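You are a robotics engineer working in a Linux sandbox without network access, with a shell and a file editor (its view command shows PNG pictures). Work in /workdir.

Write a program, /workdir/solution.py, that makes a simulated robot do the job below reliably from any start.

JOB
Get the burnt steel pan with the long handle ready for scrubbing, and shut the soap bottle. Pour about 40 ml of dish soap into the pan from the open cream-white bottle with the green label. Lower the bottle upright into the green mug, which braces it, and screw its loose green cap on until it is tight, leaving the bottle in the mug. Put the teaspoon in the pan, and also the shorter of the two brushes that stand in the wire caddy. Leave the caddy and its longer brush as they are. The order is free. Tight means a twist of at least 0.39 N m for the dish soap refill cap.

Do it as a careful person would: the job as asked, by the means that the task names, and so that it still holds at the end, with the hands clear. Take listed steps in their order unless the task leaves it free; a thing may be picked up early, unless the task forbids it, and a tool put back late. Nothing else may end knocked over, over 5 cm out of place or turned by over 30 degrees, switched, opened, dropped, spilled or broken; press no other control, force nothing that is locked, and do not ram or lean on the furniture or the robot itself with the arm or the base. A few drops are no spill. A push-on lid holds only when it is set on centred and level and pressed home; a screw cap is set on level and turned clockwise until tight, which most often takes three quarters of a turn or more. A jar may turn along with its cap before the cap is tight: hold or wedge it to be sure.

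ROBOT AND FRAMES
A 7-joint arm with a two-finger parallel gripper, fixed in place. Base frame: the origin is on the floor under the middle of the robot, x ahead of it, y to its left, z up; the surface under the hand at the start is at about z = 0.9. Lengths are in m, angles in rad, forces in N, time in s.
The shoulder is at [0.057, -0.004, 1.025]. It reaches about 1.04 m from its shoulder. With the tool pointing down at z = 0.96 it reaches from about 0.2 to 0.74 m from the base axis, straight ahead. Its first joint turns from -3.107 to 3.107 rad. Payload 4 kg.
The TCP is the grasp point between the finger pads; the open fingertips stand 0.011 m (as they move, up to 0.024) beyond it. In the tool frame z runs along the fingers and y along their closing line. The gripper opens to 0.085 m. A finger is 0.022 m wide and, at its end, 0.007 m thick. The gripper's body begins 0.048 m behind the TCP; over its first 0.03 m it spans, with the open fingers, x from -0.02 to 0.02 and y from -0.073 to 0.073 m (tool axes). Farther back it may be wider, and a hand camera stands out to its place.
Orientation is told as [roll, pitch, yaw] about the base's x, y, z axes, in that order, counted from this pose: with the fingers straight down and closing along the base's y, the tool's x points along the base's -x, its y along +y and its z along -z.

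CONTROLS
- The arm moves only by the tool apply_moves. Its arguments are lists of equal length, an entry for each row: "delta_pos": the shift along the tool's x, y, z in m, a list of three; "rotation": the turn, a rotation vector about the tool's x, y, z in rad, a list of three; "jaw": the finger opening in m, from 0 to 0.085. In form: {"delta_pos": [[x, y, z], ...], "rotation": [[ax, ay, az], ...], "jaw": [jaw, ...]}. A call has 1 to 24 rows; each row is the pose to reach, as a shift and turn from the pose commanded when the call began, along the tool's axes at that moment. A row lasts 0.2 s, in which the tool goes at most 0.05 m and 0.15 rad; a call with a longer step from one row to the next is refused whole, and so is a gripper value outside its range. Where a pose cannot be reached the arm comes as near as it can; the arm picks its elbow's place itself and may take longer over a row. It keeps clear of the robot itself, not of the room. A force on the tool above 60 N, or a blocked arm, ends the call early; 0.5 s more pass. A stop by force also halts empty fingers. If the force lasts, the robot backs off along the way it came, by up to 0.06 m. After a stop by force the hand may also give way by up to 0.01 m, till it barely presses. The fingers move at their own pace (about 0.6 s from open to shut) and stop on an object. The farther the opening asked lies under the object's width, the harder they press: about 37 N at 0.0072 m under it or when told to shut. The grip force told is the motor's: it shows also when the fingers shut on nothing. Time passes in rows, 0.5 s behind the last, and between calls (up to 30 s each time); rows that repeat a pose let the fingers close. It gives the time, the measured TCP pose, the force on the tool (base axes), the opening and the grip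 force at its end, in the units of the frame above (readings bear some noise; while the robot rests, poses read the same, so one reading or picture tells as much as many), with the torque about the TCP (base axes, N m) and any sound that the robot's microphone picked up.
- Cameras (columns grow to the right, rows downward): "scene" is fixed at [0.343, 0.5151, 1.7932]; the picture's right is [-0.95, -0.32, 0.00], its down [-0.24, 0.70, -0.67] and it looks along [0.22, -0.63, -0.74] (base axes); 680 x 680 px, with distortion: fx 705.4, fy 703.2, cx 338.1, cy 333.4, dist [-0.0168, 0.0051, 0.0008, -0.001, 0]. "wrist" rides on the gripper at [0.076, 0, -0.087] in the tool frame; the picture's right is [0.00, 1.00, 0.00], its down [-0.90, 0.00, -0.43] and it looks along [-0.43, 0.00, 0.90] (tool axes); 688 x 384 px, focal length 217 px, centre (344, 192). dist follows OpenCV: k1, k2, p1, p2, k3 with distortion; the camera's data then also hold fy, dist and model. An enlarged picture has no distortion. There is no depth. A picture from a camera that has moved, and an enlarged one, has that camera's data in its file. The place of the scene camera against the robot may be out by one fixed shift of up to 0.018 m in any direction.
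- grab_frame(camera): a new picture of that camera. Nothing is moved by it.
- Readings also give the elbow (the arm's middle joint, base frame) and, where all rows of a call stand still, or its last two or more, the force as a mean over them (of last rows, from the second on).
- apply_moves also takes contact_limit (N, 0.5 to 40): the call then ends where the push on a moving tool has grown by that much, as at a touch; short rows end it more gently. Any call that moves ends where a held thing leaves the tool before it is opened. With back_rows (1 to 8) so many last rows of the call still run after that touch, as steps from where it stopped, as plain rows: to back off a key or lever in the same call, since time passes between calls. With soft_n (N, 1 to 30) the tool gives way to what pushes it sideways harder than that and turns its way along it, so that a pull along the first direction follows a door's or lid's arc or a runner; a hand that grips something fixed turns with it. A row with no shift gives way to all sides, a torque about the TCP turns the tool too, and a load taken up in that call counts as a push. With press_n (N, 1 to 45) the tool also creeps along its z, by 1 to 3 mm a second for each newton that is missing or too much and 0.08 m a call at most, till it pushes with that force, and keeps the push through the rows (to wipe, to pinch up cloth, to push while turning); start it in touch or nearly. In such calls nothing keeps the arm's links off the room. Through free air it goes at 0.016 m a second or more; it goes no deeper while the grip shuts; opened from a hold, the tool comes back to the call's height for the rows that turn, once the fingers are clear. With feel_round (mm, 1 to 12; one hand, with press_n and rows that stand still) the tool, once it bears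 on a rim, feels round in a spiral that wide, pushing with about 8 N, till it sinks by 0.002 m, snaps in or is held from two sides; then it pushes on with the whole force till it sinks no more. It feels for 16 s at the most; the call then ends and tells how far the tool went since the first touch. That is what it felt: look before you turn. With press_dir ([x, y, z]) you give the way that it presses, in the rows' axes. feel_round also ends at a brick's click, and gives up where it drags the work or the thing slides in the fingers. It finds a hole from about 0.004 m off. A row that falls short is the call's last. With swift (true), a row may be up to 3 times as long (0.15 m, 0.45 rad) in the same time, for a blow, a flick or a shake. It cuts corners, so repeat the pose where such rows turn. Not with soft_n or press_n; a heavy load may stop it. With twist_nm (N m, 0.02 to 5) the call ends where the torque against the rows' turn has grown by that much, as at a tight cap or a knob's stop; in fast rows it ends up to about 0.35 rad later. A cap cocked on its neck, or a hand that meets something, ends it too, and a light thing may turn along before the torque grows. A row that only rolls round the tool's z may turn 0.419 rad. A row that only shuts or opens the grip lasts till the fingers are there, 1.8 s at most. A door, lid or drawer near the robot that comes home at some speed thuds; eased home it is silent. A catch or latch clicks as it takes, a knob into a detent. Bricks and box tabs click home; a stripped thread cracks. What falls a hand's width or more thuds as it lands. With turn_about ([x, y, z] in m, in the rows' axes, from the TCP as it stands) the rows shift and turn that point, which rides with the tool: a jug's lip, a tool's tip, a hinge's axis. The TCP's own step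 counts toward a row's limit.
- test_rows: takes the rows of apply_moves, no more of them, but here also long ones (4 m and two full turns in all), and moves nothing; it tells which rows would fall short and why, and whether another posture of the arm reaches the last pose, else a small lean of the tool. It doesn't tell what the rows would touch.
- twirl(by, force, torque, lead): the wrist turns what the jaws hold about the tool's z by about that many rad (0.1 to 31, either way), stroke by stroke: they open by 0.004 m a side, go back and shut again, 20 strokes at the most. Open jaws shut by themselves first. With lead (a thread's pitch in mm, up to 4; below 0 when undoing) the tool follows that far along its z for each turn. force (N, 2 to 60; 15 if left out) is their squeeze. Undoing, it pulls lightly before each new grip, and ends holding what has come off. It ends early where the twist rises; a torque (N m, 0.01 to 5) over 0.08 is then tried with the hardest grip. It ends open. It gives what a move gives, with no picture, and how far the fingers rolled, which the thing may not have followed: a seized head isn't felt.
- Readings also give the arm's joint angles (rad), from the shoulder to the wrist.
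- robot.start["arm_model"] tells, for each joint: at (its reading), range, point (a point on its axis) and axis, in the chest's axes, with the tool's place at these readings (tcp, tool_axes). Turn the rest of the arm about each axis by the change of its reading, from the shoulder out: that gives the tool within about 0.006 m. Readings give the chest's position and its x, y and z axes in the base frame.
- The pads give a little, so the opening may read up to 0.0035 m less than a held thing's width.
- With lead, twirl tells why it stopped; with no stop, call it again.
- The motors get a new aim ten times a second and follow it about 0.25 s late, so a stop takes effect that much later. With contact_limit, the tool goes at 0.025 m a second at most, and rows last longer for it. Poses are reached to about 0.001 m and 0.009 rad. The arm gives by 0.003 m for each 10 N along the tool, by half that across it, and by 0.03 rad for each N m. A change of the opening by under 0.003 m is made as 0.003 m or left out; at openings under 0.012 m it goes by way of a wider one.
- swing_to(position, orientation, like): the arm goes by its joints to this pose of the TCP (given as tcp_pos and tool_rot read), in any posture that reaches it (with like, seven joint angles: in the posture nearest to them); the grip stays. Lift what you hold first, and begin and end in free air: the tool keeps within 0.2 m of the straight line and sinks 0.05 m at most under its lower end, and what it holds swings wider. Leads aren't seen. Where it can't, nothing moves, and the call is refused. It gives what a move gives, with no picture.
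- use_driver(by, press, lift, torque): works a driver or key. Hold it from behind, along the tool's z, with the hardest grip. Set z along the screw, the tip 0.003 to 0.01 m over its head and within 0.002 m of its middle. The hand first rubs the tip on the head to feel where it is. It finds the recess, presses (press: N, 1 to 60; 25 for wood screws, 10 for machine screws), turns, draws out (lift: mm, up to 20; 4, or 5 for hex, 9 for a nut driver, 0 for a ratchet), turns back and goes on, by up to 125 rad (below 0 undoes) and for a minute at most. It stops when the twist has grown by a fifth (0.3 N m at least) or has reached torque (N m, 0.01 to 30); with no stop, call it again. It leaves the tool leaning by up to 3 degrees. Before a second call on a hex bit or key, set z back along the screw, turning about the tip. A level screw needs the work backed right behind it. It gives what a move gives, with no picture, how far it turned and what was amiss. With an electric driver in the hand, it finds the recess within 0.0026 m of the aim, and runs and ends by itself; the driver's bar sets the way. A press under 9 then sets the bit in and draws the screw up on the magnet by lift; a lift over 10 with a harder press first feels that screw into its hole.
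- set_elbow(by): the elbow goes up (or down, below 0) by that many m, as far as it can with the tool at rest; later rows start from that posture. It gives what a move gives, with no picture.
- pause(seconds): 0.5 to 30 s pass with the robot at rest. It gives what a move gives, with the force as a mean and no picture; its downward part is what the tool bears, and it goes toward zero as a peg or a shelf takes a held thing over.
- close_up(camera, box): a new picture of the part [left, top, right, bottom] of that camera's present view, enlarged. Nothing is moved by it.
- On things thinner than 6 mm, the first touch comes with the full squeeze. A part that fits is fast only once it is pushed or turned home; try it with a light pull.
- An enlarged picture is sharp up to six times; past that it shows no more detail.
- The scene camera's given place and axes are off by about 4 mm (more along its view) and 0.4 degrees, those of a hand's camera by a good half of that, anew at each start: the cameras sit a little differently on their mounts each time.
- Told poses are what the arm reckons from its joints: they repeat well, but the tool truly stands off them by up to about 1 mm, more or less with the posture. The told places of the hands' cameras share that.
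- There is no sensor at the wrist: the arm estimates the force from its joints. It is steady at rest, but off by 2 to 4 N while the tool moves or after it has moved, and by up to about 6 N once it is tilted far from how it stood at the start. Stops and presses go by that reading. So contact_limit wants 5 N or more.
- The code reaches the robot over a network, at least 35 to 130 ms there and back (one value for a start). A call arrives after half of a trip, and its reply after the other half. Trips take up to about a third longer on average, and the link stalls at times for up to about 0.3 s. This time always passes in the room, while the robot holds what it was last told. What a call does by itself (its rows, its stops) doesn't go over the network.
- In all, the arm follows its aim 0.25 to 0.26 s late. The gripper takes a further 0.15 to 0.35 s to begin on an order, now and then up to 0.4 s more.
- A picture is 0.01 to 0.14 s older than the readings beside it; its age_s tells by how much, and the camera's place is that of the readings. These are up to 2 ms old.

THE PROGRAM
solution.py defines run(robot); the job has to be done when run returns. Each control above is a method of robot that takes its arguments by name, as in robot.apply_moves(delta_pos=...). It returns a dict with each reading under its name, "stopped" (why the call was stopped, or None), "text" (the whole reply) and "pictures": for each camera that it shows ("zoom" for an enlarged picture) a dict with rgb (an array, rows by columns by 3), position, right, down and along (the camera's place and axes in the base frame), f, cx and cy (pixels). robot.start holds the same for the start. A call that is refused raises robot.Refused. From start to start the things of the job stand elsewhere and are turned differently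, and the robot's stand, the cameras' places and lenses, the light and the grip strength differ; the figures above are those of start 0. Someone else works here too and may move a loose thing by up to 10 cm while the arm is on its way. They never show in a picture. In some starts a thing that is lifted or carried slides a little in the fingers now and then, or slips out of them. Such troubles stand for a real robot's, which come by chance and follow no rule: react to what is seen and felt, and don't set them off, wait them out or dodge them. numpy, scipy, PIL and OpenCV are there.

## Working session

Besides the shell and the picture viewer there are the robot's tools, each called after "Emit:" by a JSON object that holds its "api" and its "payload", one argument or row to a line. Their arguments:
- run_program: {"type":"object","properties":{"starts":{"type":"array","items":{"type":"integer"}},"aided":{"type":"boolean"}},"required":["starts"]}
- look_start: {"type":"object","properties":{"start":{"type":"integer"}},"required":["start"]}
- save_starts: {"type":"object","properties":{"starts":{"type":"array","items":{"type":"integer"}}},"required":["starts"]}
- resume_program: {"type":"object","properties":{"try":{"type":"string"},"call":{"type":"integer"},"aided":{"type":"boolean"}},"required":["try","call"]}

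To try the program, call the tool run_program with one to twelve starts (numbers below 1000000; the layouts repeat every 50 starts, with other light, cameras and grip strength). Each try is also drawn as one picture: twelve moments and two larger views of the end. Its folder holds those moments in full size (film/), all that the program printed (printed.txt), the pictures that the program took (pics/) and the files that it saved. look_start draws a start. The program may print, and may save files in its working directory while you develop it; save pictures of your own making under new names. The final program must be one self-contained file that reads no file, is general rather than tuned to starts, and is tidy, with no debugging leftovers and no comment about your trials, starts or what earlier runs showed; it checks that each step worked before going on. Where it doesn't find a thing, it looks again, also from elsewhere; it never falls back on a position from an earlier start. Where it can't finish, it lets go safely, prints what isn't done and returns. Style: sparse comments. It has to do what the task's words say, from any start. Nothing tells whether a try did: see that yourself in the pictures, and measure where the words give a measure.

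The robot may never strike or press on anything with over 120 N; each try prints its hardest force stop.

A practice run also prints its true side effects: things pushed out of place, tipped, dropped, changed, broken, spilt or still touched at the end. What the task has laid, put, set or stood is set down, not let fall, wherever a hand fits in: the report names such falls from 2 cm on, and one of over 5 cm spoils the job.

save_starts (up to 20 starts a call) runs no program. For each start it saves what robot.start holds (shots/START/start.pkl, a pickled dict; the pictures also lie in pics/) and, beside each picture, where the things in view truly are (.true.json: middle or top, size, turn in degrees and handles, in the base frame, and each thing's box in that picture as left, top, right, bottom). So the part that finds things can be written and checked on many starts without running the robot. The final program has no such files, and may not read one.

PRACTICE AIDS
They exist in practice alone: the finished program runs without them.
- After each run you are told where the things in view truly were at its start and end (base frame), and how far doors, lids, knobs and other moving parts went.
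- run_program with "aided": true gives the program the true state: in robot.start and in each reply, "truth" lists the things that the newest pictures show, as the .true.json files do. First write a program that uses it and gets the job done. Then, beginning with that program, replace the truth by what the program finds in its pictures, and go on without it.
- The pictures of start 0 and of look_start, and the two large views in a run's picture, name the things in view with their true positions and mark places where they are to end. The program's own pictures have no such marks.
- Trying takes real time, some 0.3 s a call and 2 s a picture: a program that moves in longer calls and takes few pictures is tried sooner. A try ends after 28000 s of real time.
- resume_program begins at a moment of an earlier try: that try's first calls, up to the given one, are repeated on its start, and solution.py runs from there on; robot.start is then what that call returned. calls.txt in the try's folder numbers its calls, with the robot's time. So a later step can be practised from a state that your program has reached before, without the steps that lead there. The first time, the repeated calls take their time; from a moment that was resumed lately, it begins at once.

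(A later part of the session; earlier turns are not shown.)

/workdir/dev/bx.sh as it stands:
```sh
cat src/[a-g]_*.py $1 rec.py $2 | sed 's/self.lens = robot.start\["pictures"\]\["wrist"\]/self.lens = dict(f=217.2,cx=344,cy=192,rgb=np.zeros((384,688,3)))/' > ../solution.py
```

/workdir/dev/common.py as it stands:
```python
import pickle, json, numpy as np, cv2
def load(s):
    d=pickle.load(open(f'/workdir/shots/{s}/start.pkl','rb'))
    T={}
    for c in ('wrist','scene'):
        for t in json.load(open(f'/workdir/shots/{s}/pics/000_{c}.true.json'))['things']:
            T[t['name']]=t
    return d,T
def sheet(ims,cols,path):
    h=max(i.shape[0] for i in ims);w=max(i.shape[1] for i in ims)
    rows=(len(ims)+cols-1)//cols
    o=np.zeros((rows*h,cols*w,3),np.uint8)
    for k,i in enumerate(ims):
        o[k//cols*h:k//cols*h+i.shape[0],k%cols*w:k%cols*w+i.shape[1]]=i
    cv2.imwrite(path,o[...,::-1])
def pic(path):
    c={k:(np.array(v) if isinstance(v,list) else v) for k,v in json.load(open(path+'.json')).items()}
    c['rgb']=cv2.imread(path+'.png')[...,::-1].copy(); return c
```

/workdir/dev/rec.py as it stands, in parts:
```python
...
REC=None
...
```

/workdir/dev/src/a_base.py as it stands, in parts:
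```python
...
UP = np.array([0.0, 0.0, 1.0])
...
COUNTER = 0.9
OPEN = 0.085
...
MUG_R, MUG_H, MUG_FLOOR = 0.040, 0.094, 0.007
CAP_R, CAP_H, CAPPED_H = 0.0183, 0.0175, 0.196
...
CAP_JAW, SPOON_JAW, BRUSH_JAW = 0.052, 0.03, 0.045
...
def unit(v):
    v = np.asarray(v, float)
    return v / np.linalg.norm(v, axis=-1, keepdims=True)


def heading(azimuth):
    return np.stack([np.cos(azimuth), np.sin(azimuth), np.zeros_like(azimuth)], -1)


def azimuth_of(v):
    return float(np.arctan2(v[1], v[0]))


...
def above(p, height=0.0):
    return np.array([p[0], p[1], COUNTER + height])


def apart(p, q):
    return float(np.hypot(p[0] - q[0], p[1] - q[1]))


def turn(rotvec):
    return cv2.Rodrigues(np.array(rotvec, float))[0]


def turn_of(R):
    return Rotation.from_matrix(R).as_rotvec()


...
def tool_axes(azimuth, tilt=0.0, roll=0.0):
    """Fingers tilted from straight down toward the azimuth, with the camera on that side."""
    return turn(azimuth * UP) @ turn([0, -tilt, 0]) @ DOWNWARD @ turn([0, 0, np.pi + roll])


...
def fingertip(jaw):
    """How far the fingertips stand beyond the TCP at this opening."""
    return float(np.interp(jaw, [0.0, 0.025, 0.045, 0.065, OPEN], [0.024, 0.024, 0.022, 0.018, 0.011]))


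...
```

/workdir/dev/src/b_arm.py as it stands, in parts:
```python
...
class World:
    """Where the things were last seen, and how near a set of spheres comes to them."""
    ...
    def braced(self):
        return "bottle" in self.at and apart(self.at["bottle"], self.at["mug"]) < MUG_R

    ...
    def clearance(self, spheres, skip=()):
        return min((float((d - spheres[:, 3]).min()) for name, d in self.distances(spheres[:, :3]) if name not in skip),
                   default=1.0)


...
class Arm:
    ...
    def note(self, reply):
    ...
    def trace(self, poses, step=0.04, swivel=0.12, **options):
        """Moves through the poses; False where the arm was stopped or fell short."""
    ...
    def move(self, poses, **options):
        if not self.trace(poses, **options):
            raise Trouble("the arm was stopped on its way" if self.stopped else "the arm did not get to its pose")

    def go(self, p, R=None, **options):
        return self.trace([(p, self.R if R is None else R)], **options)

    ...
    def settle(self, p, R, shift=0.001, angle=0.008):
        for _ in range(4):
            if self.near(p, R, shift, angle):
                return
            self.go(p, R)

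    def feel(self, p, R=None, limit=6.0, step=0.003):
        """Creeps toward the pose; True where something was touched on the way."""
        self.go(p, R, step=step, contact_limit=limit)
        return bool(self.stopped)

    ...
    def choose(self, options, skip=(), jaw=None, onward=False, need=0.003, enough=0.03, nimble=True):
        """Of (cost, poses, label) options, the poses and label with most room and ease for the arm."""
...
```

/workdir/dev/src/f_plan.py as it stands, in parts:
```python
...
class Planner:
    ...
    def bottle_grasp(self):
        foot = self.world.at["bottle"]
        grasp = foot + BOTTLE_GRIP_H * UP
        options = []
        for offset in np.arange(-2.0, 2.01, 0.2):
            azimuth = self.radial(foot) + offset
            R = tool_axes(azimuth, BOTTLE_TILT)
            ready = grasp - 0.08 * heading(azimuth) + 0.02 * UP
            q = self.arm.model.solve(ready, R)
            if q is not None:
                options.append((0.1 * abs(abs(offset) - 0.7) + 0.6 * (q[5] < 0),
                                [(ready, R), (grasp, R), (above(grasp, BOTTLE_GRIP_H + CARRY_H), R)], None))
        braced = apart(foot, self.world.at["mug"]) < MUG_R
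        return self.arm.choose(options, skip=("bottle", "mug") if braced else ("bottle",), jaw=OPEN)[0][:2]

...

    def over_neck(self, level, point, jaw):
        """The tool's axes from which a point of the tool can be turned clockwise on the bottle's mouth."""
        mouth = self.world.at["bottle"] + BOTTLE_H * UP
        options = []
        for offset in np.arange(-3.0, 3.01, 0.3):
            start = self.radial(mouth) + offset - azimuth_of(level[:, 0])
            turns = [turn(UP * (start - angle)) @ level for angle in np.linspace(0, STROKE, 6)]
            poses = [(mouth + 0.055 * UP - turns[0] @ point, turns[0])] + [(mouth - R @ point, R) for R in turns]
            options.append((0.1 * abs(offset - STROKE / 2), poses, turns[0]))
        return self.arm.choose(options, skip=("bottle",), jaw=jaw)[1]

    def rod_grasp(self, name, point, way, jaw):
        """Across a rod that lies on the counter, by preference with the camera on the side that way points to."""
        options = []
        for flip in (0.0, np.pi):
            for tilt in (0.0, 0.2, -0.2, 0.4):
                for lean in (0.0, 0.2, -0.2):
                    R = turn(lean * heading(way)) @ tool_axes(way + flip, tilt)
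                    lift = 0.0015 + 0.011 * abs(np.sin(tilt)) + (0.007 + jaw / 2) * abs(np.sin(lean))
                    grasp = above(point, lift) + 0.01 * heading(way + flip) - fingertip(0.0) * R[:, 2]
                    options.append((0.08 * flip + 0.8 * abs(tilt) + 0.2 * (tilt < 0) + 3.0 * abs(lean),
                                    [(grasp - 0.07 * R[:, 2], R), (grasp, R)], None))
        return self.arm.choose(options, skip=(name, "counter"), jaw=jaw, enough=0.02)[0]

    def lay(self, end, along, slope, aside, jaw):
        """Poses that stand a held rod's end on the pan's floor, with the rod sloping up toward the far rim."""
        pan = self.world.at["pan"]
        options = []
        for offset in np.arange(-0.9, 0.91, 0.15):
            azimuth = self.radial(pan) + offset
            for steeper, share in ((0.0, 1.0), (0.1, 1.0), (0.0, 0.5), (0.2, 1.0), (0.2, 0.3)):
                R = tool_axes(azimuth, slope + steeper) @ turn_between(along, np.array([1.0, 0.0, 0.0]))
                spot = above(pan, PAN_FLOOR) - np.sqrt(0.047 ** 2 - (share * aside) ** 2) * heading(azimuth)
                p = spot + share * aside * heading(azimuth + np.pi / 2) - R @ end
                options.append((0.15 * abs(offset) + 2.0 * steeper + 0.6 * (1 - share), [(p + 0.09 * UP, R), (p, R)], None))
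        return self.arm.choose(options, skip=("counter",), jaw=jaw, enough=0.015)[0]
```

```bash
cd /workdir/runs; grep -n "set_cap" 025_start14/log.txt | sed -n 14,30p | cut -c1-230; grep -n "set_cap" 025_start28/log.txt | tail -12 | cut -c1-230
```

```text
85:73 111.3 apply_moves set_cap/travel/move p[0.3159, -0.3592, 1.1792] w0.0360 F[1.1, 1.0, -1.3]   cap[0.316, -0.36, 1.161] y-46 t0
86:74 0.0 close_up set_cap/check:bottle/glance:bottle/close_up pNone w0.0000 FNone   
87:75 112.5 apply_moves set_cap/move p[0.3168, -0.3604, 1.1354] w0.0360 F[0.0, 0.8, -0.5]   cap[0.316, -0.362, 1.118] y-46 t1
88:76 0.0 close_up set_cap/held_cap/close_up pNone w0.0000 FNone   
89:77 113.4 apply_moves set_cap/settle/go p[0.3184, -0.3596, 1.1288] w0.0360 F[-0.5, 1.6, -1.6]   cap[0.318, -0.361, 1.111] y-46 t0
90:78 115.0 apply_moves set_cap/feel/go p[0.3186, -0.3593, 1.1237] w0.0360 F[0.0, 1.5, -0.1] stopped in row 5: the force on the tool changed by as much as was asked; the commanded pose now lies on the row's line, as far along as t
92:79 116.2 apply_moves set_cap/go p[0.3184, -0.3591, 1.1736] w0.0360 F[1.1, -0.2, 0.2]   cap[0.318, -0.36, 1.156] y-46 t0
93:80 117.1 apply_moves set_cap/travel/move p[0.3182, -0.3595, 1.2001] w0.0360 F[0.5, 0.9, 0.3]   cap[0.318, -0.361, 1.182] y-46 t0
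94:81 121.1 swing_to set_cap/travel/swing p[0.3179, -0.3596, 1.2001] w0.0360 F[-0.7, -0.2, -1.0]   cap[0.317, -0.361, 1.182] y-46 t0
95:82 121.9 apply_moves set_cap/travel/move p[0.3189, -0.3588, 1.1787] w0.0360 F[0.1, -2.2, -0.7]   cap[0.318, -0.36, 1.161] y-46 t1
96:83 0.0 close_up set_cap/check:bottle/glance:bottle/close_up pNone w0.0000 FNone   
97:84 123.1 apply_moves set_cap/move p[0.3181, -0.3594, 1.1354] w0.0360 F[-0.4, -0.1, 0.0]   cap[0.317, -0.361, 1.118] y-46 t0
98:85 0.0 close_up set_cap/held_cap/close_up pNone w0.0000 FNone   
99:86 123.9 apply_moves set_cap/settle/go p[0.3174, -0.3584, 1.128] w0.0360 F[-0.9, -0.7, -0.9]   cap[0.317, -0.36, 1.11] y-46 t0
100:87 124.7 apply_moves set_cap/settle/go p[0.3194, -0.3596, 1.1283] w0.0360 F[-1.2, -0.7, -1.3]   cap[0.319, -0.361, 1.111] y-46 t0
101:88 126.4 apply_moves set_cap/feel/go p[0.3194, -0.3593, 1.1236] w0.0360 F[-0.3, -1.2, -0.4] stopped in row 6: the force on the tool changed by as much as was asked; the commanded pose now lies on the row's line, as far along a
103:89 127.5 apply_moves set_cap/go p[0.3194, -0.3591, 1.1732] w0.0360 F[-0.2, 1.1, -0.4]   cap[0.319, -0.36, 1.155] y-46 t1
108:87 0.0 close_up set_cap/held_cap/close_up pNone w0.0000 FNone   
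109:88 139.0 apply_moves set_cap/lift p[0.48, -0.0502, 0.9772] w0.0364 F[-0.3, -0.2, -0.8]   cap[0.481, -0.049, 0.959] y-89 t0
110:89 142.5 apply_moves set_cap/travel/move p[0.301, -0.2163, 1.1798] w0.0364 F[-0.4, 0.1, 2.3]   cap[0.302, -0.215, 1.162] y-38 t0
111:90 0.0 close_up set_cap/check:bottle/glance:bottle/close_up pNone w0.0000 FNone   cap[0.302, -0.216, 1.162] y-38 t0
112:91 143.8 apply_moves set_cap/move p[0.3016, -0.2165, 1.1356] w0.0364 F[0.7, 0.8, 2.4]   cap[0.303, -0.216, 1.118] y-38 t0
113:92 0.0 close_up set_cap/held_cap/close_up pNone w0.0000 FNone   
114:93 144.7 apply_moves set_cap/settle/go p[0.3011, -0.2171, 1.1289] w0.0364 F[0.9, 1.2, 1.2]   cap[0.302, -0.216, 1.111] y-39 t1
115:94 145.5 apply_moves set_cap/settle/go p[0.2993, -0.2171, 1.1288] w0.0364 F[0.2, 1.2, 1.3]   cap[0.3, -0.216, 1.111] y-38 t0
116:95 148.2 apply_moves set_cap/feel/go p[0.2997, -0.2168, 1.1138] w0.0364 F[-0.7, -0.7, 1.2] stopped in row 10: the force on the tool changed by as much as was asked; the commanded pose now lies on the row's line, as far along a
118:96 152.9 apply_moves set_cap/spin p[0.3016, -0.2162, 1.1124] w0.0364 F[0.0, 0.8, 13.2]   bottle[0.302, -0.216, 1.002] y-102 t0 cap[0.302, -0.216, 1.094] y162 t0
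119:97 155.2 apply_moves set_cap/release/grip p[0.3015, -0.2162, 1.1126] w0.0524 F[1.6, 1.4, 1.0]   bottle[0.301, -0.216, 1.002] y-102 t0 cap[0.301, -0.216, 1.094] y162 t0
120:98 156.1 apply_moves set_cap/go p[0.3015, -0.2145, 1.1522] w0.0524 F[0.3, 1.0, 2.0]   
```

```bash
cd /workdir/dev; cat > x3.py <<'E'

def run(robot):
    W=World();a=Arm(robot,W);a.jaw=0.0
    R=a.R;home=np.array([0.3186,-0.3590,1.1288])
    for off in ((0,0),(2,0),(-2,0),(0,2),(0,-2),(3,2)):
        p=home+[off[0]*1e-3,off[1]*1e-3,0]
        a.settle(p,R);a.feel(p-0.02*UP,R,step=0.002);z=a.p[2];t=a.time;p0=a.p
        if z>1.118:
            o=robot.apply_moves(delta_pos=[[0,0,0]]*3,rotation=[[0,0,0]]*3,jaw=[0.0]*3,press_n=10,feel_round=4);a.note(o)
            print(off,(1000*(p0-home)).round(1),(1000*(a.p-home)).round(1),round(a.time-t,1),(o['stopped'] or o['text'][:150]),REC.T['bottle']['centre'],REC.T['bottle']['tilt'],REC.T['cap']['centre'],REC.T['cap']['tilt'])
        else: print(off,'in',(1000*(a.p-home)).round(1))
        a.go(a.p+(home[2]-a.p[2])*UP,step=0.005)
E
sh bx.sh x3.py
```

```text
(no output)
```

Emit:
{"api": "resume_program", "payload": {
  "try": "025_start14",
  "call": 75,
  "aided": true
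}}

```text
start 14: the program ran to its end; ended at 238 s after 27 calls; force stops 0; side effects: refill/cap is still touched; picture: runs/026_start14/film.png
truly, at the start (base frame, m): dish soap refill bottle middle [0.603, -0.109, 0.995], turned -78.0 degrees; burnt milk pan middle [0.858, -0.156, 0.949], turned 69.0 degrees; used mug middle [0.302, -0.364, 0.947], turned -162.0 degrees; used teaspoon middle [0.604, -0.203, 0.907], turned -18.0 degrees; coconut fibre pot brush middle [0.813, 0.185, 1.004], turned 130.0 degrees; dish soap refill cap middle [0.53, -0.1, 0.909], turned -90.0 degrees
truly, at the end (base frame, m): dish soap refill bottle middle [0.325, -0.357, 1.002], turned -99.0 degrees; burnt milk pan middle [0.858, -0.156, 0.949], turned 69.0 degrees; used mug middle [0.308, -0.363, 0.947], turned -161.0 degrees; used teaspoon middle [0.604, -0.203, 0.907], turned -18.0 degrees; coconut fibre pot brush middle [0.813, 0.185, 1.004], turned 130.0 degrees; dish soap refill cap middle [0.319, -0.359, 1.106], turned -45.0 degrees; used cereal bowl middle [0.37, -0.69, 0.934], turned -90.0 degrees; greasy dinner plate middle [0.625, -0.47, 0.912], turned -90.0 degrees
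truly, parts that move: tap spout turns from 0 (shut) to 55 (open) degrees: 0 at the start, 0 to 0 on the way, 0 at the end; cutlery unit drawer slides from 0 (shut) to 565 (open) mm: 0 at the start, 0 to 0 on the way, 0 at the end; soap pump slides from 0 (shut) to 11 (open) mm: -0 at the start, -0 to -0 on the way, -0 at the end; clip jaw turns from -20 (shut) to 24 (open) degrees: -0 at the start, -0 to -0 on the way, -0 at the end
(0, 0) [ 0.1  0.7 -3.5] [ 1.   0.9 -3.5] 17.1 t: 134.2
tcp_pos: [0.3196, -0.3581, 1.1253]
tool_rot: [0.003, -0.005, -2.567]
force: [-2.0, 0.9, 7.6]
mean force: [-0.33, 0.03, 7.73]
torque: [0.26, - [0.325, -0.357, 1.002] 0 [0.318, -0.36, 1.106] 0
(2, 0) [ 1.7  0.4 -3.5] [ 1.   0.8 -3.6] 17.1 t: 154.4
tcp_pos: [0.3196, -0.3582, 1.1252]
tool_rot: [0.005, 0.003, -2.585]
force: [1.5, -0.2, 6.8]
mean force: [-1.09, -0.28, 7.01]
torque: [-0.1, - [0.324, -0.357, 1.002] 0 [0.318, -0.36, 1.106] 0
(-2, 0) [-2.2  0.7 -3.4] [-1.7  0.3 -3.6] 17.1 t: 176.2
tcp_pos: [0.3169, -0.3587, 1.1252]
tool_rot: [0.007, 0.003, -2.562]
force: [0.7, 1.5, 7.4]
mean force: [0.61, 0.18, 7.96]
torque: [-0.22, 0.2 [0.325, -0.357, 1.002] 0 [0.315, -0.361, 1.105] 1
(0, 2) [-0.5  1.2 -3.6] [-0.7  1.4 -3.9] 17.2 t: 196.3
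tcp_pos: [0.3179, -0.3576, 1.1249]
tool_rot: [0.005, 0.002, -2.594]
force: [1.6, -0.5, 9.2]
mean force: [-0.84, 0.0, 8.19]
torque: [-0.01, -0 [0.325, -0.357, 1.002] 0 [0.316, -0.36, 1.105] 1
(0, -2) [ 0.1 -1.6 -3.7] [ 0.5 -1.8 -3.9] 17.1 t: 216.5
tcp_pos: [0.3191, -0.3608, 1.1249]
tool_rot: [0.009, -0.002, -2.571]
force: [-1.1, -0.2, 7.4]
mean force: [-0.23, 0.62, 7.34]
torque: [0.19,  [0.325, -0.357, 1.002] 0 [0.317, -0.363, 1.105] 1
(3, 2) [ 3.4  1.3 -3.7] [ 2.5  2.2 -3.9] 17.2 t: 236.8
tcp_pos: [0.3211, -0.3568, 1.1249]
tool_rot: [0.007, 0.002, -2.59]
force: [1.3, -1.1, 7.7]
mean force: [-0.63, -0.63, 6.71]
torque: [0.26, -0 [0.324, -0.357, 1.002] 0 [0.319, -0.359, 1.105] 1
```

```bash
cd /workdir/runs; grep -o "^[0-9]* \|bottle\[[^]]*\] y[-0-9]* t[0-9]*\|mug\[[^]]*\]" 025_start14/log.txt | tr '\n' ' ' | sed 's/\([0-9]*  \)\{2,\}/\1/g' | cut -c1-1500; echo; grep -n "lower_bottle" 025_start14/log.txt | cut -c1-130
```

```text
0  bottle[0.603, -0.109, 0.995] y-78 t0 mug[0.302, -0.364, 0.947] 31  bottle[0.604, -0.11, 0.995] y-78 t0 33  bottle[0.604, -0.11, 1.121] y-78 t0 34  bottle[0.827, -0.216, 1.121] y-94 t1 36  bottle[0.804, -0.152, 1.075] y-100 t37 37  bottle[0.804, -0.151, 1.074] y-100 t37 38  bottle[0.804, -0.152, 1.075] y-100 t38 39  bottle[0.798, -0.13, 1.03] y-118 t66 40  bottle[0.796, -0.126, 1.052] y-141 t80 41  bottle[0.797, -0.126, 1.061] y-151 t85 42  bottle[0.799, -0.134, 1.037] y-110 t57 43  bottle[0.82, -0.203, 1.116] y-95 t1 44  bottle[0.82, -0.203, 1.116] y-95 t0 46  bottle[0.34, -0.351, 1.12] y-97 t0 49  bottle[0.318, -0.359, 1.122] y-98 t0 51  bottle[0.317, -0.36, 1.101] y-98 t0 52  bottle[0.317, -0.361, 1.086] y-98 t5 mug[0.3, -0.365, 0.948] 53  bottle[0.316, -0.36, 1.101] y-98 t5 mug[0.302, -0.363, 0.947] 55  bottle[0.32, -0.359, 1.102] y-98 t1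 56  bottle[0.319, -0.359, 1.003] y-98 t1 mug[0.3, -0.365, 0.947] 57  bottle[0.317, -0.36, 1.002] y-98 t0 107  

58:50 0.0 close_up soap/stand_in_mug/lower_bottle/regard_bottle/held_mouth/close_up pNone w0.0000 FNone   
60:51 79.5 apply_moves soap/stand_in_mug/lower_bottle/settle/go p[0.3172, -0.359, 1.1229] w0.0655 F[-1.5, 1.5, -4.4]   bottle[0.31
61:52 81.1 apply_moves soap/stand_in_mug/lower_bottle/feel/go p[0.318, -0.3595, 1.1082] w0.0655 F[-0.7, 0.7, -4.9] stopped in row 
63:53 82.1 apply_moves soap/stand_in_mug/lower_bottle/go p[0.3167, -0.3591, 1.1235] w0.0655 F[-0.7, 1.2, -7.1]   bottle[0.316, -0.
64:54 0.0 close_up soap/stand_in_mug/lower_bottle/regard_bottle/held_mouth/close_up pNone w0.0000 FNone   
66:55 83.0 apply_moves soap/stand_in_mug/lower_bottle/settle/go p[0.3192, -0.3584, 1.124] w0.0655 F[-2.6, 1.6, -7.1]   bottle[0.32
67:56 88.0 apply_moves soap/stand_in_mug/lower_bottle/feel/go p[0.3184, -0.3584, 1.0251] w0.0655 F[0.0, 0.5, -6.5] stopped in row 
69:57 89.4 apply_moves soap/stand_in_mug/lower_bottle/leave_bottle/release/grip p[0.3185, -0.3584, 1.0252] w0.0848 F[-0.3, 0.6, -3
70:58 90.9 apply_moves soap/stand_in_mug/lower_bottle/leave_bottle/go p[0.2497, -0.3755, 1.0599] w0.0848 F[-1.4, 2.1, -3.1]   
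```

```bash
cd /workdir/dev; cat > x3.py <<'E'

def run(robot):
    W=World();a=Arm(robot,W);a.jaw=0.0
    R=a.R;robot.grab_frame(camera='wrist')
    c=lambda n:np.array(REC.T[n]['centre'])
    for off in ((1.5,0),(-2,0),(0,2),(0,-1.5),(2,2),(-1,-1)):
        home=above(c('bottle')+a.p-c('cap'),0.2288)
        p=home+[off[0]*1e-3,off[1]*1e-3,0]
        a.settle(p,R);a.feel(p-0.02*UP,R,step=0.002);z=a.p[2];t=a.time;p0=a.p
        if z>1.118:
            o=robot.apply_moves(delta_pos=[[0,0,0]]*3,rotation=[[0,0,0]]*3,jaw=[0.0]*3,press_n=10,feel_round=4);a.note(o)
            print(off,(1000*(p0-home)).round(1),(1000*(a.p-home)).round(1),round(a.time-t,1),o['stopped'],[l for l in o['text'].split('\n') if 'touch' in l][:1],REC.T['bottle']['centre'],REC.T['bottle']['tilt'],REC.T['cap']['centre'],REC.T['cap']['tilt'])
        else: print(off,'in',(1000*(a.p-home)).round(1))
        a.go(a.p+(home[2]-a.p[2])*UP,step=0.005)
E
sh bx.sh x3.py
```

```text
(no output)
```

Emit:
{"api": "resume_program", "payload": {
  "try": "025_start14",
  "call": 75,
  "aided": true
}}

```text
start 14: the program ran to its end; ended at 240 s after 30 calls; force stops 0; side effects: refill/cap is still touched; picture: runs/027_start14/film.png
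truly, at the start (base frame, m): dish soap refill bottle middle [0.603, -0.109, 0.995], turned -78.0 degrees; burnt milk pan middle [0.858, -0.156, 0.949], turned 69.0 degrees; used mug middle [0.302, -0.364, 0.947], turned -162.0 degrees; used teaspoon middle [0.604, -0.203, 0.907], turned -18.0 degrees; coconut fibre pot brush middle [0.813, 0.185, 1.004], turned 130.0 degrees; dish soap refill cap middle [0.53, -0.1, 0.909], turned -90.0 degrees
truly, at the end (base frame, m): dish soap refill bottle middle [0.323, -0.357, 1.002], turned -98.0 degrees; burnt milk pan middle [0.858, -0.156, 0.949], turned 69.0 degrees; used mug middle [0.307, -0.363, 0.947], turned -161.0 degrees; used teaspoon middle [0.604, -0.203, 0.907], turned -18.0 degrees; coconut fibre pot brush middle [0.813, 0.185, 1.004], turned 130.0 degrees; dish soap refill cap middle [0.324, -0.359, 1.106], turned -46.0 degrees; greasy dinner plate middle [0.625, -0.47, 0.912], turned -90.0 degrees; used cereal bowl middle [0.37, -0.69, 0.934], turned -90.0 degrees
(1.5, 0) [ 2.1 -0.3 -3.3] [ 1.9 -0.6 -3.5] 17.1 None ['the tool went since the first touch: [-0.0002, -0.0004, -0.0001]'] [0.324, -0.357, 1.002] 0 [0.327, -0.358, 1.106] 1
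(-2, 0) [-2.   0.2 -3.3] [-2.2  0.  -3.5] 17.0 None ['the tool went since the first touch: [-0.0006, -0.0004, -0.0001]'] [0.324, -0.357, 1.002] 0 [0.323, -0.357, 1.106] 0
(0, 2) [ 0.2  2.4 -3.5] [ 1.   2.  -3.7] 17.2 None ['the tool went since the first touch: [0.0007, -0.0004, 0.0]'] [0.325, -0.357, 1.002] 0 [0.325, -0.355, 1.106] 1
(0, -1.5) [ 0.  -2.3 -3.3] [ 0.6 -2.6 -3.4] 17.1 None ['the tool went since the first touch: [0.0003, -0.0006, 0.0]'] [0.324, -0.357, 1.002] 0 [0.326, -0.36, 1.106] 0
(2, 2) [ 2.   2.2 -3.4] [ 1.5  2.9 -3.8] 17.2 None ['the tool went since the first touch: [-0.0009, 0.0005, 0.0]'] [0.324, -0.357, 1.002] 0 [0.326, -0.356, 1.106] 1
(-1, -1) [-0.4 -0.7 -3.5] [ -0.3  -1.3 -13.4] 17.9 None ['the tool went since the first touch: [0.0, -0.0005, -0.0002]'] [0.324, -0.358, 1.002] 0 [0.324, -0.358, 1.096] 0
```

```bash
cd /workdir/dev; cat > x3.py <<'E'

def run(robot):
    W=World();a=Arm(robot,W);a.jaw=0.0
    R=a.R;robot.grab_frame(camera='wrist')
    c=lambda n:np.array(REC.T[n]['centre'])
    for off in ((2,0),(-2,0),(0,2),(0,-2),(2,2),(-2,2),(-2,-2),(2,-2),(0,0)):
        under=a.R.T@(c('cap')-0.009*UP-a.p)
        mouth=c('bottle')+0.095*UP+[off[0]*1e-3,off[1]*1e-3,0]
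        way=unit(R[:,0]*[1,1,0])
        def pose(shift,h,tilt):
            T=turn(tilt*np.cross(UP,way))@R
            return mouth+shift*way+h*UP-T@under,T
        a.move([pose(0.004,0.012,0.27)]);t=a.time
        ok=a.trace([pose(0.004,0.001,0.27),pose(0.004,0.001,0.27),pose(-0.0025,-0.001,0.25),pose(-0.0025,-0.001,0.25),pose(-0.0025,-0.005,0),pose(0,-0.007,0),pose(0,-0.016,0)],step=0.002,swivel=0.05,contact_limit=6)
        print(off,(1000*(a.p+a.R@under-mouth)).round(1),round(a.time-t,1),(a.stopped or '')[:18],REC.T['bottle']['centre'],REC.T['bottle']['tilt'],REC.T['cap']['centre'],REC.T['cap']['tilt'],way.round(1))
        a.go(above(a.p,0.236),step=0.005);a.go(a.p,R)
E
sh bx.sh x3.py
```

```text
(no output)
```

Emit:
{"api": "resume_program", "payload": {
  "try": "025_start14",
  "call": 75,
  "aided": true
}}

```text
start 14: the program ran to its end; ended at 200 s after 46 calls; force stops 0; side effects: refill/cap is still touched; picture: runs/028_start14/film.png
truly, at the start (base frame, m): dish soap refill bottle middle [0.603, -0.109, 0.995], turned -78.0 degrees; burnt milk pan middle [0.858, -0.156, 0.949], turned 69.0 degrees; used mug middle [0.302, -0.364, 0.947], turned -162.0 degrees; used teaspoon middle [0.604, -0.203, 0.907], turned -18.0 degrees; coconut fibre pot brush middle [0.813, 0.185, 1.004], turned 130.0 degrees; dish soap refill cap middle [0.53, -0.1, 0.909], turned -90.0 degrees
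truly, at the end (base frame, m): dish soap refill bottle middle [0.325, -0.361, 1.002], turned -97.0 degrees; burnt milk pan middle [0.858, -0.156, 0.949], turned 69.0 degrees; used mug middle [0.308, -0.366, 0.947], turned -162.0 degrees; used teaspoon middle [0.604, -0.203, 0.907], turned -18.0 degrees; coconut fibre pot brush middle [0.813, 0.185, 1.004], turned 130.0 degrees; dish soap refill cap middle [0.325, -0.36, 1.116], turned -45.0 degrees; greasy dinner plate middle [0.625, -0.47, 0.912], turned -90.0 degrees; used cereal bowl middle [0.37, -0.69, 0.934], turned -90.0 degrees
(2, 0) [-0.7  0.2 -9.4] 6.0 stopped in row 12: [0.326, -0.357, 1.002] 0 [0.326, -0.357, 1.096] 0 [0.9 0.5 0. ]
(-2, 0) [  0.2   0.5 -10.2] 6.1 stopped in row 12: [0.324, -0.358, 1.002] 0 [0.324, -0.358, 1.096] 0 [0.9 0.5 0. ]
(0, 2) [-0.5 -0.1 -9.8] 6.2 stopped in row 12: [0.324, -0.356, 1.002] 0 [0.324, -0.356, 1.096] 0 [0.9 0.5 0. ]
(0, -2) [ -0.5   0.4 -10.3] 6.1 stopped in row 12: [0.324, -0.358, 1.002] 0 [0.324, -0.358, 1.096] 0 [0.9 0.5 0. ]
(2, 2) [-0.4  0.4 -9.7] 6.1 stopped in row 12: [0.325, -0.356, 1.002] 0 [0.325, -0.355, 1.096] 1 [0.9 0.5 0. ]
(-2, 2) [ -0.1  -0.7 -10. ] 5.9 stopped in row 11: [0.323, -0.356, 1.002] 0 [0.323, -0.356, 1.096] 0 [0.9 0.5 0. ]
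(-2, -2) [ 0.4  0.1 -9.8] 6.2 stopped in row 12: [0.322, -0.359, 1.002] 0 [0.322, -0.359, 1.096] 0 [0.9 0.5 0. ]
(2, -2) [ -1.2   0.5 -10.1] 6.2 stopped in row 12: [0.324, -0.36, 1.002] 1 [0.324, -0.361, 1.096] 0 [0.9 0.5 0. ]
(0, 0) [-0.3  0.1 -9.4] 6.0 stopped in row 12: [0.325, -0.36, 1.002] 0 [0.324, -0.36, 1.096] 0 [0.9 0.5 0. ]
```

```bash
cd /workdir/runs; for s in 3 28 40; do echo $s; grep -A1 "tighten/spin" 025_start$s/log.txt | grep -o "bottle\[[^]]*\] y[-0-9]*\|cap\[[^]]*\] y[-0-9]*\|mug\[[^]]*\] y[-0-9]*\|twist [-0-9.]*" | sed 's/\[.*\] y/ /' | tr '\n' ' ' | sed 's/twist \([-0-9.]*\)/(\1)/g; s/bottle /b/g; s/cap /c/g'; echo; done; cat /workdir/dev/x1.py; for r in 010 011 012 013 014 015 016 017 018 019 020 021 022; do echo $r $(ls -d ${r}_* | head -1) $(head -c 300 $(ls -d ${r}_* | head -1)/printed.txt | head -3); done 2>/dev/null | cut -c1-260
```

```text
3
c-166 (-0.03) b-74 c-174 (0.09) b-74 c178 (0.07) c169 (-0.1) c162 (-0.08) c153 (-0.11) c146 (0.04) c137 (-0.09) c129 (-0.03) b-74 c121 (-0.11) b-74 c114 (0.02) b-75 c105 (0.0) c97 (-0.06) c89 (-0.09) c81 (-0.07) b-75 c73 (-0.08) b-75 c65 (0.03) c57 (-0.02) mug 73 c49 (0.03) c41 (0.1) c33 (0.04) b-76 mug 73 c25 (0.05) c18 (0.23) b-77 mug 72 c11 (0.35) b-79 c6 (0.25) b-81 mug 71 c4 (0.35) b-82 mug 70 c2 (0.22) b-84 c0 (0.28) b-86 mug 69 c-2 (0.4) b-88 c-3 (0.39) b-89 c-4 (0.36) b-90 mug 68 c-6 (0.23) b-91 (0.14) c-7 (0.0) b-92 c-8 (0.29) b-93 mug 67 c-8 (0.13) b-93 mug 67 c-8 (0.04) b-94 c-10 (0.22) b-97 c-13 (0.26) b-98 mug 66 c-14 (0.44) b-101 mug 65 c-17 (0.36) b-103 c-19 (0.36) b-105 mug 64 c-21 (0.42) b-106 mug 63 c-22 (0.48) 
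28
b-102 c153 (0.09) c146 (0.1) c138 (0.12) b-102 c130 (0.03) c121 (-0.01) b-103 c113 (0.11) mug 58 c105 (-0.01) c97 (0.03) c89 (-0.04) mug 58 c81 (0.06) c73 (0.06) b-103 c65 (0.1) c57 (0.03) c49 (0.04) c41 (0.09) c33 (-0.12) c25 (0.09) b-104 c18 (0.17) c9 (0.01) mug 58 c1 (0.0) c-7 (0.19) c-15 (0.09) b-105 c-22 (0.27) b-106 mug 57 c-30 (0.45) b-108 mug 56 c-35 (0.46) b-110 mug 55 c-37 (0.47) b-113 mug 54 c-39 (0.34) 
40
c168 (0.09) c160 (0.05) c152 (0.06) c144 (-0.01) c136 (0.14) c128 (0.16) c120 (0.16) c112 (0.06) c104 (0.01) b-126 c96 (-0.02) b-127 c88 (0.08) c80 (0.04) c72 (0.11) c64 (-0.01) b-127 c56 (0.12) c48 (-0.01) c40 (-0.32) c32 (0.14) c24 (0.08) c16 (-0.05) c8 (-0.03) c0 (0.27) b-128 mug -94 c-7 (0.25) b-129 mug -94 c-13 (0.54) b-133 mug -97 c-19 (0.63) b-137 mug -100 c-23 (0.54) b-139 mug -101 c-25 (0.5) 

def run(robot):
    J=Job(robot);a=J.arm;a.jaw=0.0;W=J.world
    J.eyes.frame('scene');J.eyes.locate_all(None);del W.at['bottle']
    J.hold=Hold(0.072*Hold.SQUARE,Hold.SQUARE);H=J.hold;a.load=H.spheres()
    way,st=J.plan.pour(H,1.6);a.trace(way)
    def gauge():
        a.go(*way[-1]);a.wait(1.0);v=J.regard_bottle(True)
        a.go(way[-1][0]-[0.15,0,0]);w=J.regard_bottle(True);a.go(*way[-1]);return round(v),round(w)
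    print(gauge())
    for deg,n in ((83,4),(84,4),(85,4),(87,30),(89,4),(90,4)):
        ang=np.radians(deg)
        a.trace([H.tipped(*st,x) for x in np.linspace(0,ang-0.1,20)]);t0=a.time;a.go(*H.tipped(*st,ang));t1=a.time
        F=[]
        for i in range(n): a.wait(0.5);F.append(a.force[2])
        t2=a.time;real=np.degrees(np.arccos((a.R@H.axis)[2]))
        J.eyes.close_up(a.p+a.R@H.mouth,0.025,False)
        a.trace([H.tipped(*st,x) for x in np.linspace(ang,0,15)[1:]])
        print(deg,real.round(2),round(t1-t0,1),round(t2-t0,1),(100*(np.array(F)-F[0])).round().astype(int).tolist(),gauge())
010 010_start4 ['t: 145.5', 'tcp_pos: [0.2849, -0.1914, 1.114]', 'tool_rot: [0.0, -0.007, 0.944]', 'force: [-1.2, 0.3, 0.2]', 'mean force: [-1.09, 0.24, -0.12]', 'torque: [0.0, -0.24, -0.1]', 'gripper_width: 0.0541', 'finger_force: 0.0', 'fingers rolled: 2.007
011 011_start4 140.3 [0.2854, -0.1916, 1.1154] [-0.009, -0.002, -1.095] [-1.9, -0.6, -1.5] [-0.31, -0.06, -0.18] 0.0359 31.1 2.262 [('tle', [0.285, -0.191, 1.002], -41.0, 0), ('mug', [0.294, -0.175, 0.947], 62.0, 0), ('cap', [0.285, -0.191, 1.096], 40.0, 1)] 1
012 012_start4 167.6 [0.2858, -0.1903, 1.1122] -91 [-0.6, -1.7, 29.9] -0.19 b -42.0 m 62.0 c 115.0 rel 157.0 169.1 [0.2863, -0.1907, 1.1118] -125 [-1.0, -3.3, 28.4] -0.03 b -42.0 m 62.0 c 81.0 rel 123.0 170.3 [0.2864, -0.1909, 1.1116] -132 [-2.0, -3.4, 30.6] -
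013 013_start4 169.2 [0.2865, -0.1911, 1.1344] -91 [-0.9, -0.7, 0.3] -0.13 0.0237 b -42.0 m 62.0 c 115.0 rel 157.0 STOP stopped in row 8: the force on the tool changed by as much as was asked; the commanded pose now lies on the row's line, as far along as the 
014 014_start4 sw [0.5085, -0.2172, 1.1997] [-0.7, -0.1, -1.1] 0.0853 [-0.405, 0.513, 0.127, 0.674, -0.07, 1.96, -0.979] {} g [0.5092, -0.2267, 0.9256] [-1.5, 0.4, 0.0] 0.0073 [-0.407, 0.56, 0.098, 1.494, -0.056, 1.087, -0.951] {'centre': [0.508, -0.217, 0.907
015 015_start4 g [0.7665, 0.1793, 0.9999] [-2.1, -0.7, -1.3] 0.0164 [0.321, 0.84, -0.145, 1.899, -0.457, -1.176, 0.272] [[[0.763, 0.186, 1.004], 128.0, 3, [0.92, 1.089]], [[0.81, 0.191, 1.03], 145.0, 6, [0.916, 1.144]]] up [0.7632, 0.1847, 1.0707] [-1.9, 0.2, 
016 016_start4 [0.07053835 0.07492971 0.99469085] pre [0.6858, 0.1789, 1.0071] [-1.1, 0.4, -0.3] 0.0447 [[[0.763, 0.185, 1.004], 130.0, 5], [[0.81, 0.19, 1.03], 146.0, 6], [[0.805, 0.133, 0.958], -90.0, 1]] at [0.7657, 0.1796, 1.0005] [-0.9, -0.3, 0.6] 0.0447 
017 017_start0
018 018_start1 ~~~~~^^^^^^^^^^ File "solution.py", line 587, in outlook self.arm.travel(above(self.arm.model.shoulder + reach 004_start4 005_start4 006_start4 007_start4 008_start4 009_start4 010_start4 011_start4 012_start4 013_start4 014_start4 015_start4 01
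019 019_start1 run step() ~~~~^^
020 020_start1 ~~~~~~~~~~~~~~~~~~~~~^^^^^^^^^^^^^^^^^^ File "solution.py", line 680, in held_bottle raise Trouble("the bottle is not seen in the hand")
021 021_start1 poured 294 178.5 3.8 poured 294 37.4 48.3 twists [ 0.21 -0.03 0.21 0.22 0.43 0.42 0.39]
022 022_start17 (295, 290) 83 83.04 0.9 5.4 [0, 3, 4, 5] (276, 271) 84 84.44 1.6 5.9 [0, 6, 12, 18] (248, 241)
```

```bash
cd /workdir/dev; grep -h JUMP /workdir/runs/0*/printed.txt | head; grep -o "spoon\[[^]]*\] y[-0-9]*" /workdir/runs/025_start*/log.txt | awk -F: '{c[$1]++; if (c[$1]<=2) print}'; python - <<'E'
f='src/f_plan.py';s=open(f).read()
s=s.replace('''        braced = apart(foot, self.world.at["mug"]) < MUG_R
        return self.arm.choose(options, skip=("bottle", "mug") if braced else ("bottle",), jaw=OPEN)[0][:2]''','''        return self.arm.choose(options, skip=("bottle", "mug") if self.world.braced() else ("bottle",), jaw=OPEN)[0][:2]''')
s=s.replace('''    def over_neck(self''','''    def cap_turn(self, opening):
        """A grasp of the fallen cap, and the pose in which it rests a quarter turn nearer to lying on its opening."""
        cap, flat = self.world.at["cap"], opening[2] > 0.5

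        def resting(R, opening):
            middle = above(cap, CAP_R * np.hypot(*opening[:2]) + CAP_H / 2 * abs(opening[2]))
            return middle + (0.004 if flat else -0.004) * opening - 0.0175 * R[:, 2], R

        options = []
        for azimuth in azimuth_of(opening) + np.arange(0, 2 * np.pi, np.pi / 6 if flat else np.pi):
            for first, last in ((0.9, -0.67), (-0.67, 0.9), (0.55, -0.67), (-0.35, 0.9)):
                (p, R), after = resting(tool_axes(azimuth, first), opening), tool_axes(azimuth, last)
                turned = after @ R.T @ opening
                if turned[2] < (0.05 if flat else -0.9):
                    options.append((1.57 - abs(first - last), [(p - 0.04 * R[:, 2] + 0.03 * UP, R), (p, R)], resting(after, turned)))
        return self.arm.choose(options, skip=("cap", "counter"), jaw=CAP_JAW, enough=0.02)

    def free_spot(self, radius):
        """The clearest of the places on the counter where the things stood at first, or between them."""
        spots = [above(a + b, COUNTER) / 2 for a, b in itertools.combinations_with_replacement(self.world.spots, 2)]
        return max(spots, key=lambda spot: min(self.world.clearance(np.array([[*spot, radius]]), ("counter",)), 0.06)
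                   - 0.1 * abs(apart(spot, self.arm.model.shoulder) - 0.45) - 0.2 * min(apart(spot, a) for a in self.world.spots))

    def set_down(self, rest, spot, jaw):
        """Poses that bring the hand down over the spot, as high and as tilted as in the pose of rest."""
        p = np.r_[spot[:2], rest[0][2]]
        turns = [turn(angle * UP) @ rest[1] for angle in np.arange(0, 2 * np.pi, 0.35)]
        options = [(0.1 * np.linalg.norm(turn_of(R.T @ self.arm.R)), [(p + 0.06 * UP, R), (p, R)], None) for R in turns]
        return self.arm.choose(options, skip=("counter",), jaw=jaw, enough=0.02)[0]

    def over_neck(self''')
s=s.replace('''            poses = [(mouth + 0.055 * UP - turns[0] @ point, turns[0])] + [(mouth - R @ point, R) for R in turns]
''','''            cocked = turns[0] @ turn([0, -CAP_SLANT, 0])
            poses = [(mouth + 0.055 * UP - turns[0] @ point, turns[0])] + [(mouth - R @ point, R) for R in [cocked] + turns]
''')
a=s.index("    def rod_grasp");b=s.index("    def lay(")
s=s[:a]+'''    def rod_grasp(self, name, jaw):
        """Across the middle of a rod that lies on the counter, by preference with the camera on its handle's side."""
        point, way = self.world.at[name], self.world.facing[name] + np.pi
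        options = []
        for flip, tilt, lean in itertools.product((0.0, np.pi), (0.0, 0.2, -0.2, 0.4), (0.0, 0.2, -0.2)):
            R = turn(lean * heading(way)) @ tool_axes(way + flip, tilt)
            lift = 0.0015 + 0.011 * abs(np.sin(tilt)) + (0.007 + jaw / 2) * abs(np.sin(lean))
            grasp = above(point, lift) + 0.01 * heading(way + flip) - fingertip(0.0) * R[:, 2]
            options.append((0.08 * flip + 0.8 * abs(tilt) + 0.2 * (tilt < 0) + 3.0 * abs(lean),
                            [(grasp - 0.07 * R[:, 2], R), (grasp, R)], None))
        return self.arm.choose(options, skip=(name, "counter"), jaw=jaw, enough=0.02)[0]

'''+s[b:]
open(f,'w').write(s)
E
python - <<'E'
import sys;sys.path.insert(0,'/workdir/dev')
from data import *
R=tool_axes(0.3);way=unit(R[:,0]*[1,1,0]);print(turn(0.27*np.cross(UP,way))@R-R@turn([0,-0.27,0]))
E
```

```text
JUMP 168 spoon/feel/go spoon [0.465, -0.278, 0.907] [0.561, -0.258, 0.907] 0
JUMP 138 let_go/release/grip cap [0.481, -0.145, 0.918] [0.461, -0.06, 0.918] 90
JUMP 251 tighten/go cap [0.317, -0.127, 1.094] [0.329, -0.128, 1.092] 0
JUMP 310 tighten/go cap [0.36, -0.134, 1.094] [0.376, -0.121, 1.092] 0
/workdir/runs/025_start14/log.txt:spoon[0.604, -0.203, 0.907] y-18
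/workdir/runs/025_start22/log.txt:spoon[0.562, -0.2, 0.907] y45
/workdir/runs/025_start28/log.txt:spoon[0.606, -0.198, 0.907] y31
/workdir/runs/025_start28/log.txt:spoon[0.606, -0.198, 0.907] y30
/workdir/runs/025_start3/log.txt:spoon[0.479, -0.106, 0.907] y-175
/workdir/runs/025_start3/log.txt:spoon[0.479, -0.106, 0.907] y-175
/workdir/runs/025_start33/log.txt:spoon[0.683, -0.196, 0.907] y-100
/workdir/runs/025_start35/log.txt:spoon[0.243, -0.629, 0.907] y60
/workdir/runs/025_start40/log.txt:spoon[0.495, -0.279, 0.907] y-25
/workdir/runs/025_start40/log.txt:spoon[0.495, -0.279, 0.957] y-25
/workdir/runs/025_start7/log.txt:spoon[0.542, -0.286, 0.907] y-175
/workdir/runs/025_start7/log.txt:spoon[0.542, -0.287, 0.907] y-175
[[ 0.00000000e+00  0.00000000e+00  0.00000000e+00]
 [ 0.00000000e+00  0.00000000e+00  0.00000000e+00]
 [ 0.00000000e+00 -1.45630437e-19  0.00000000e+00]]
```

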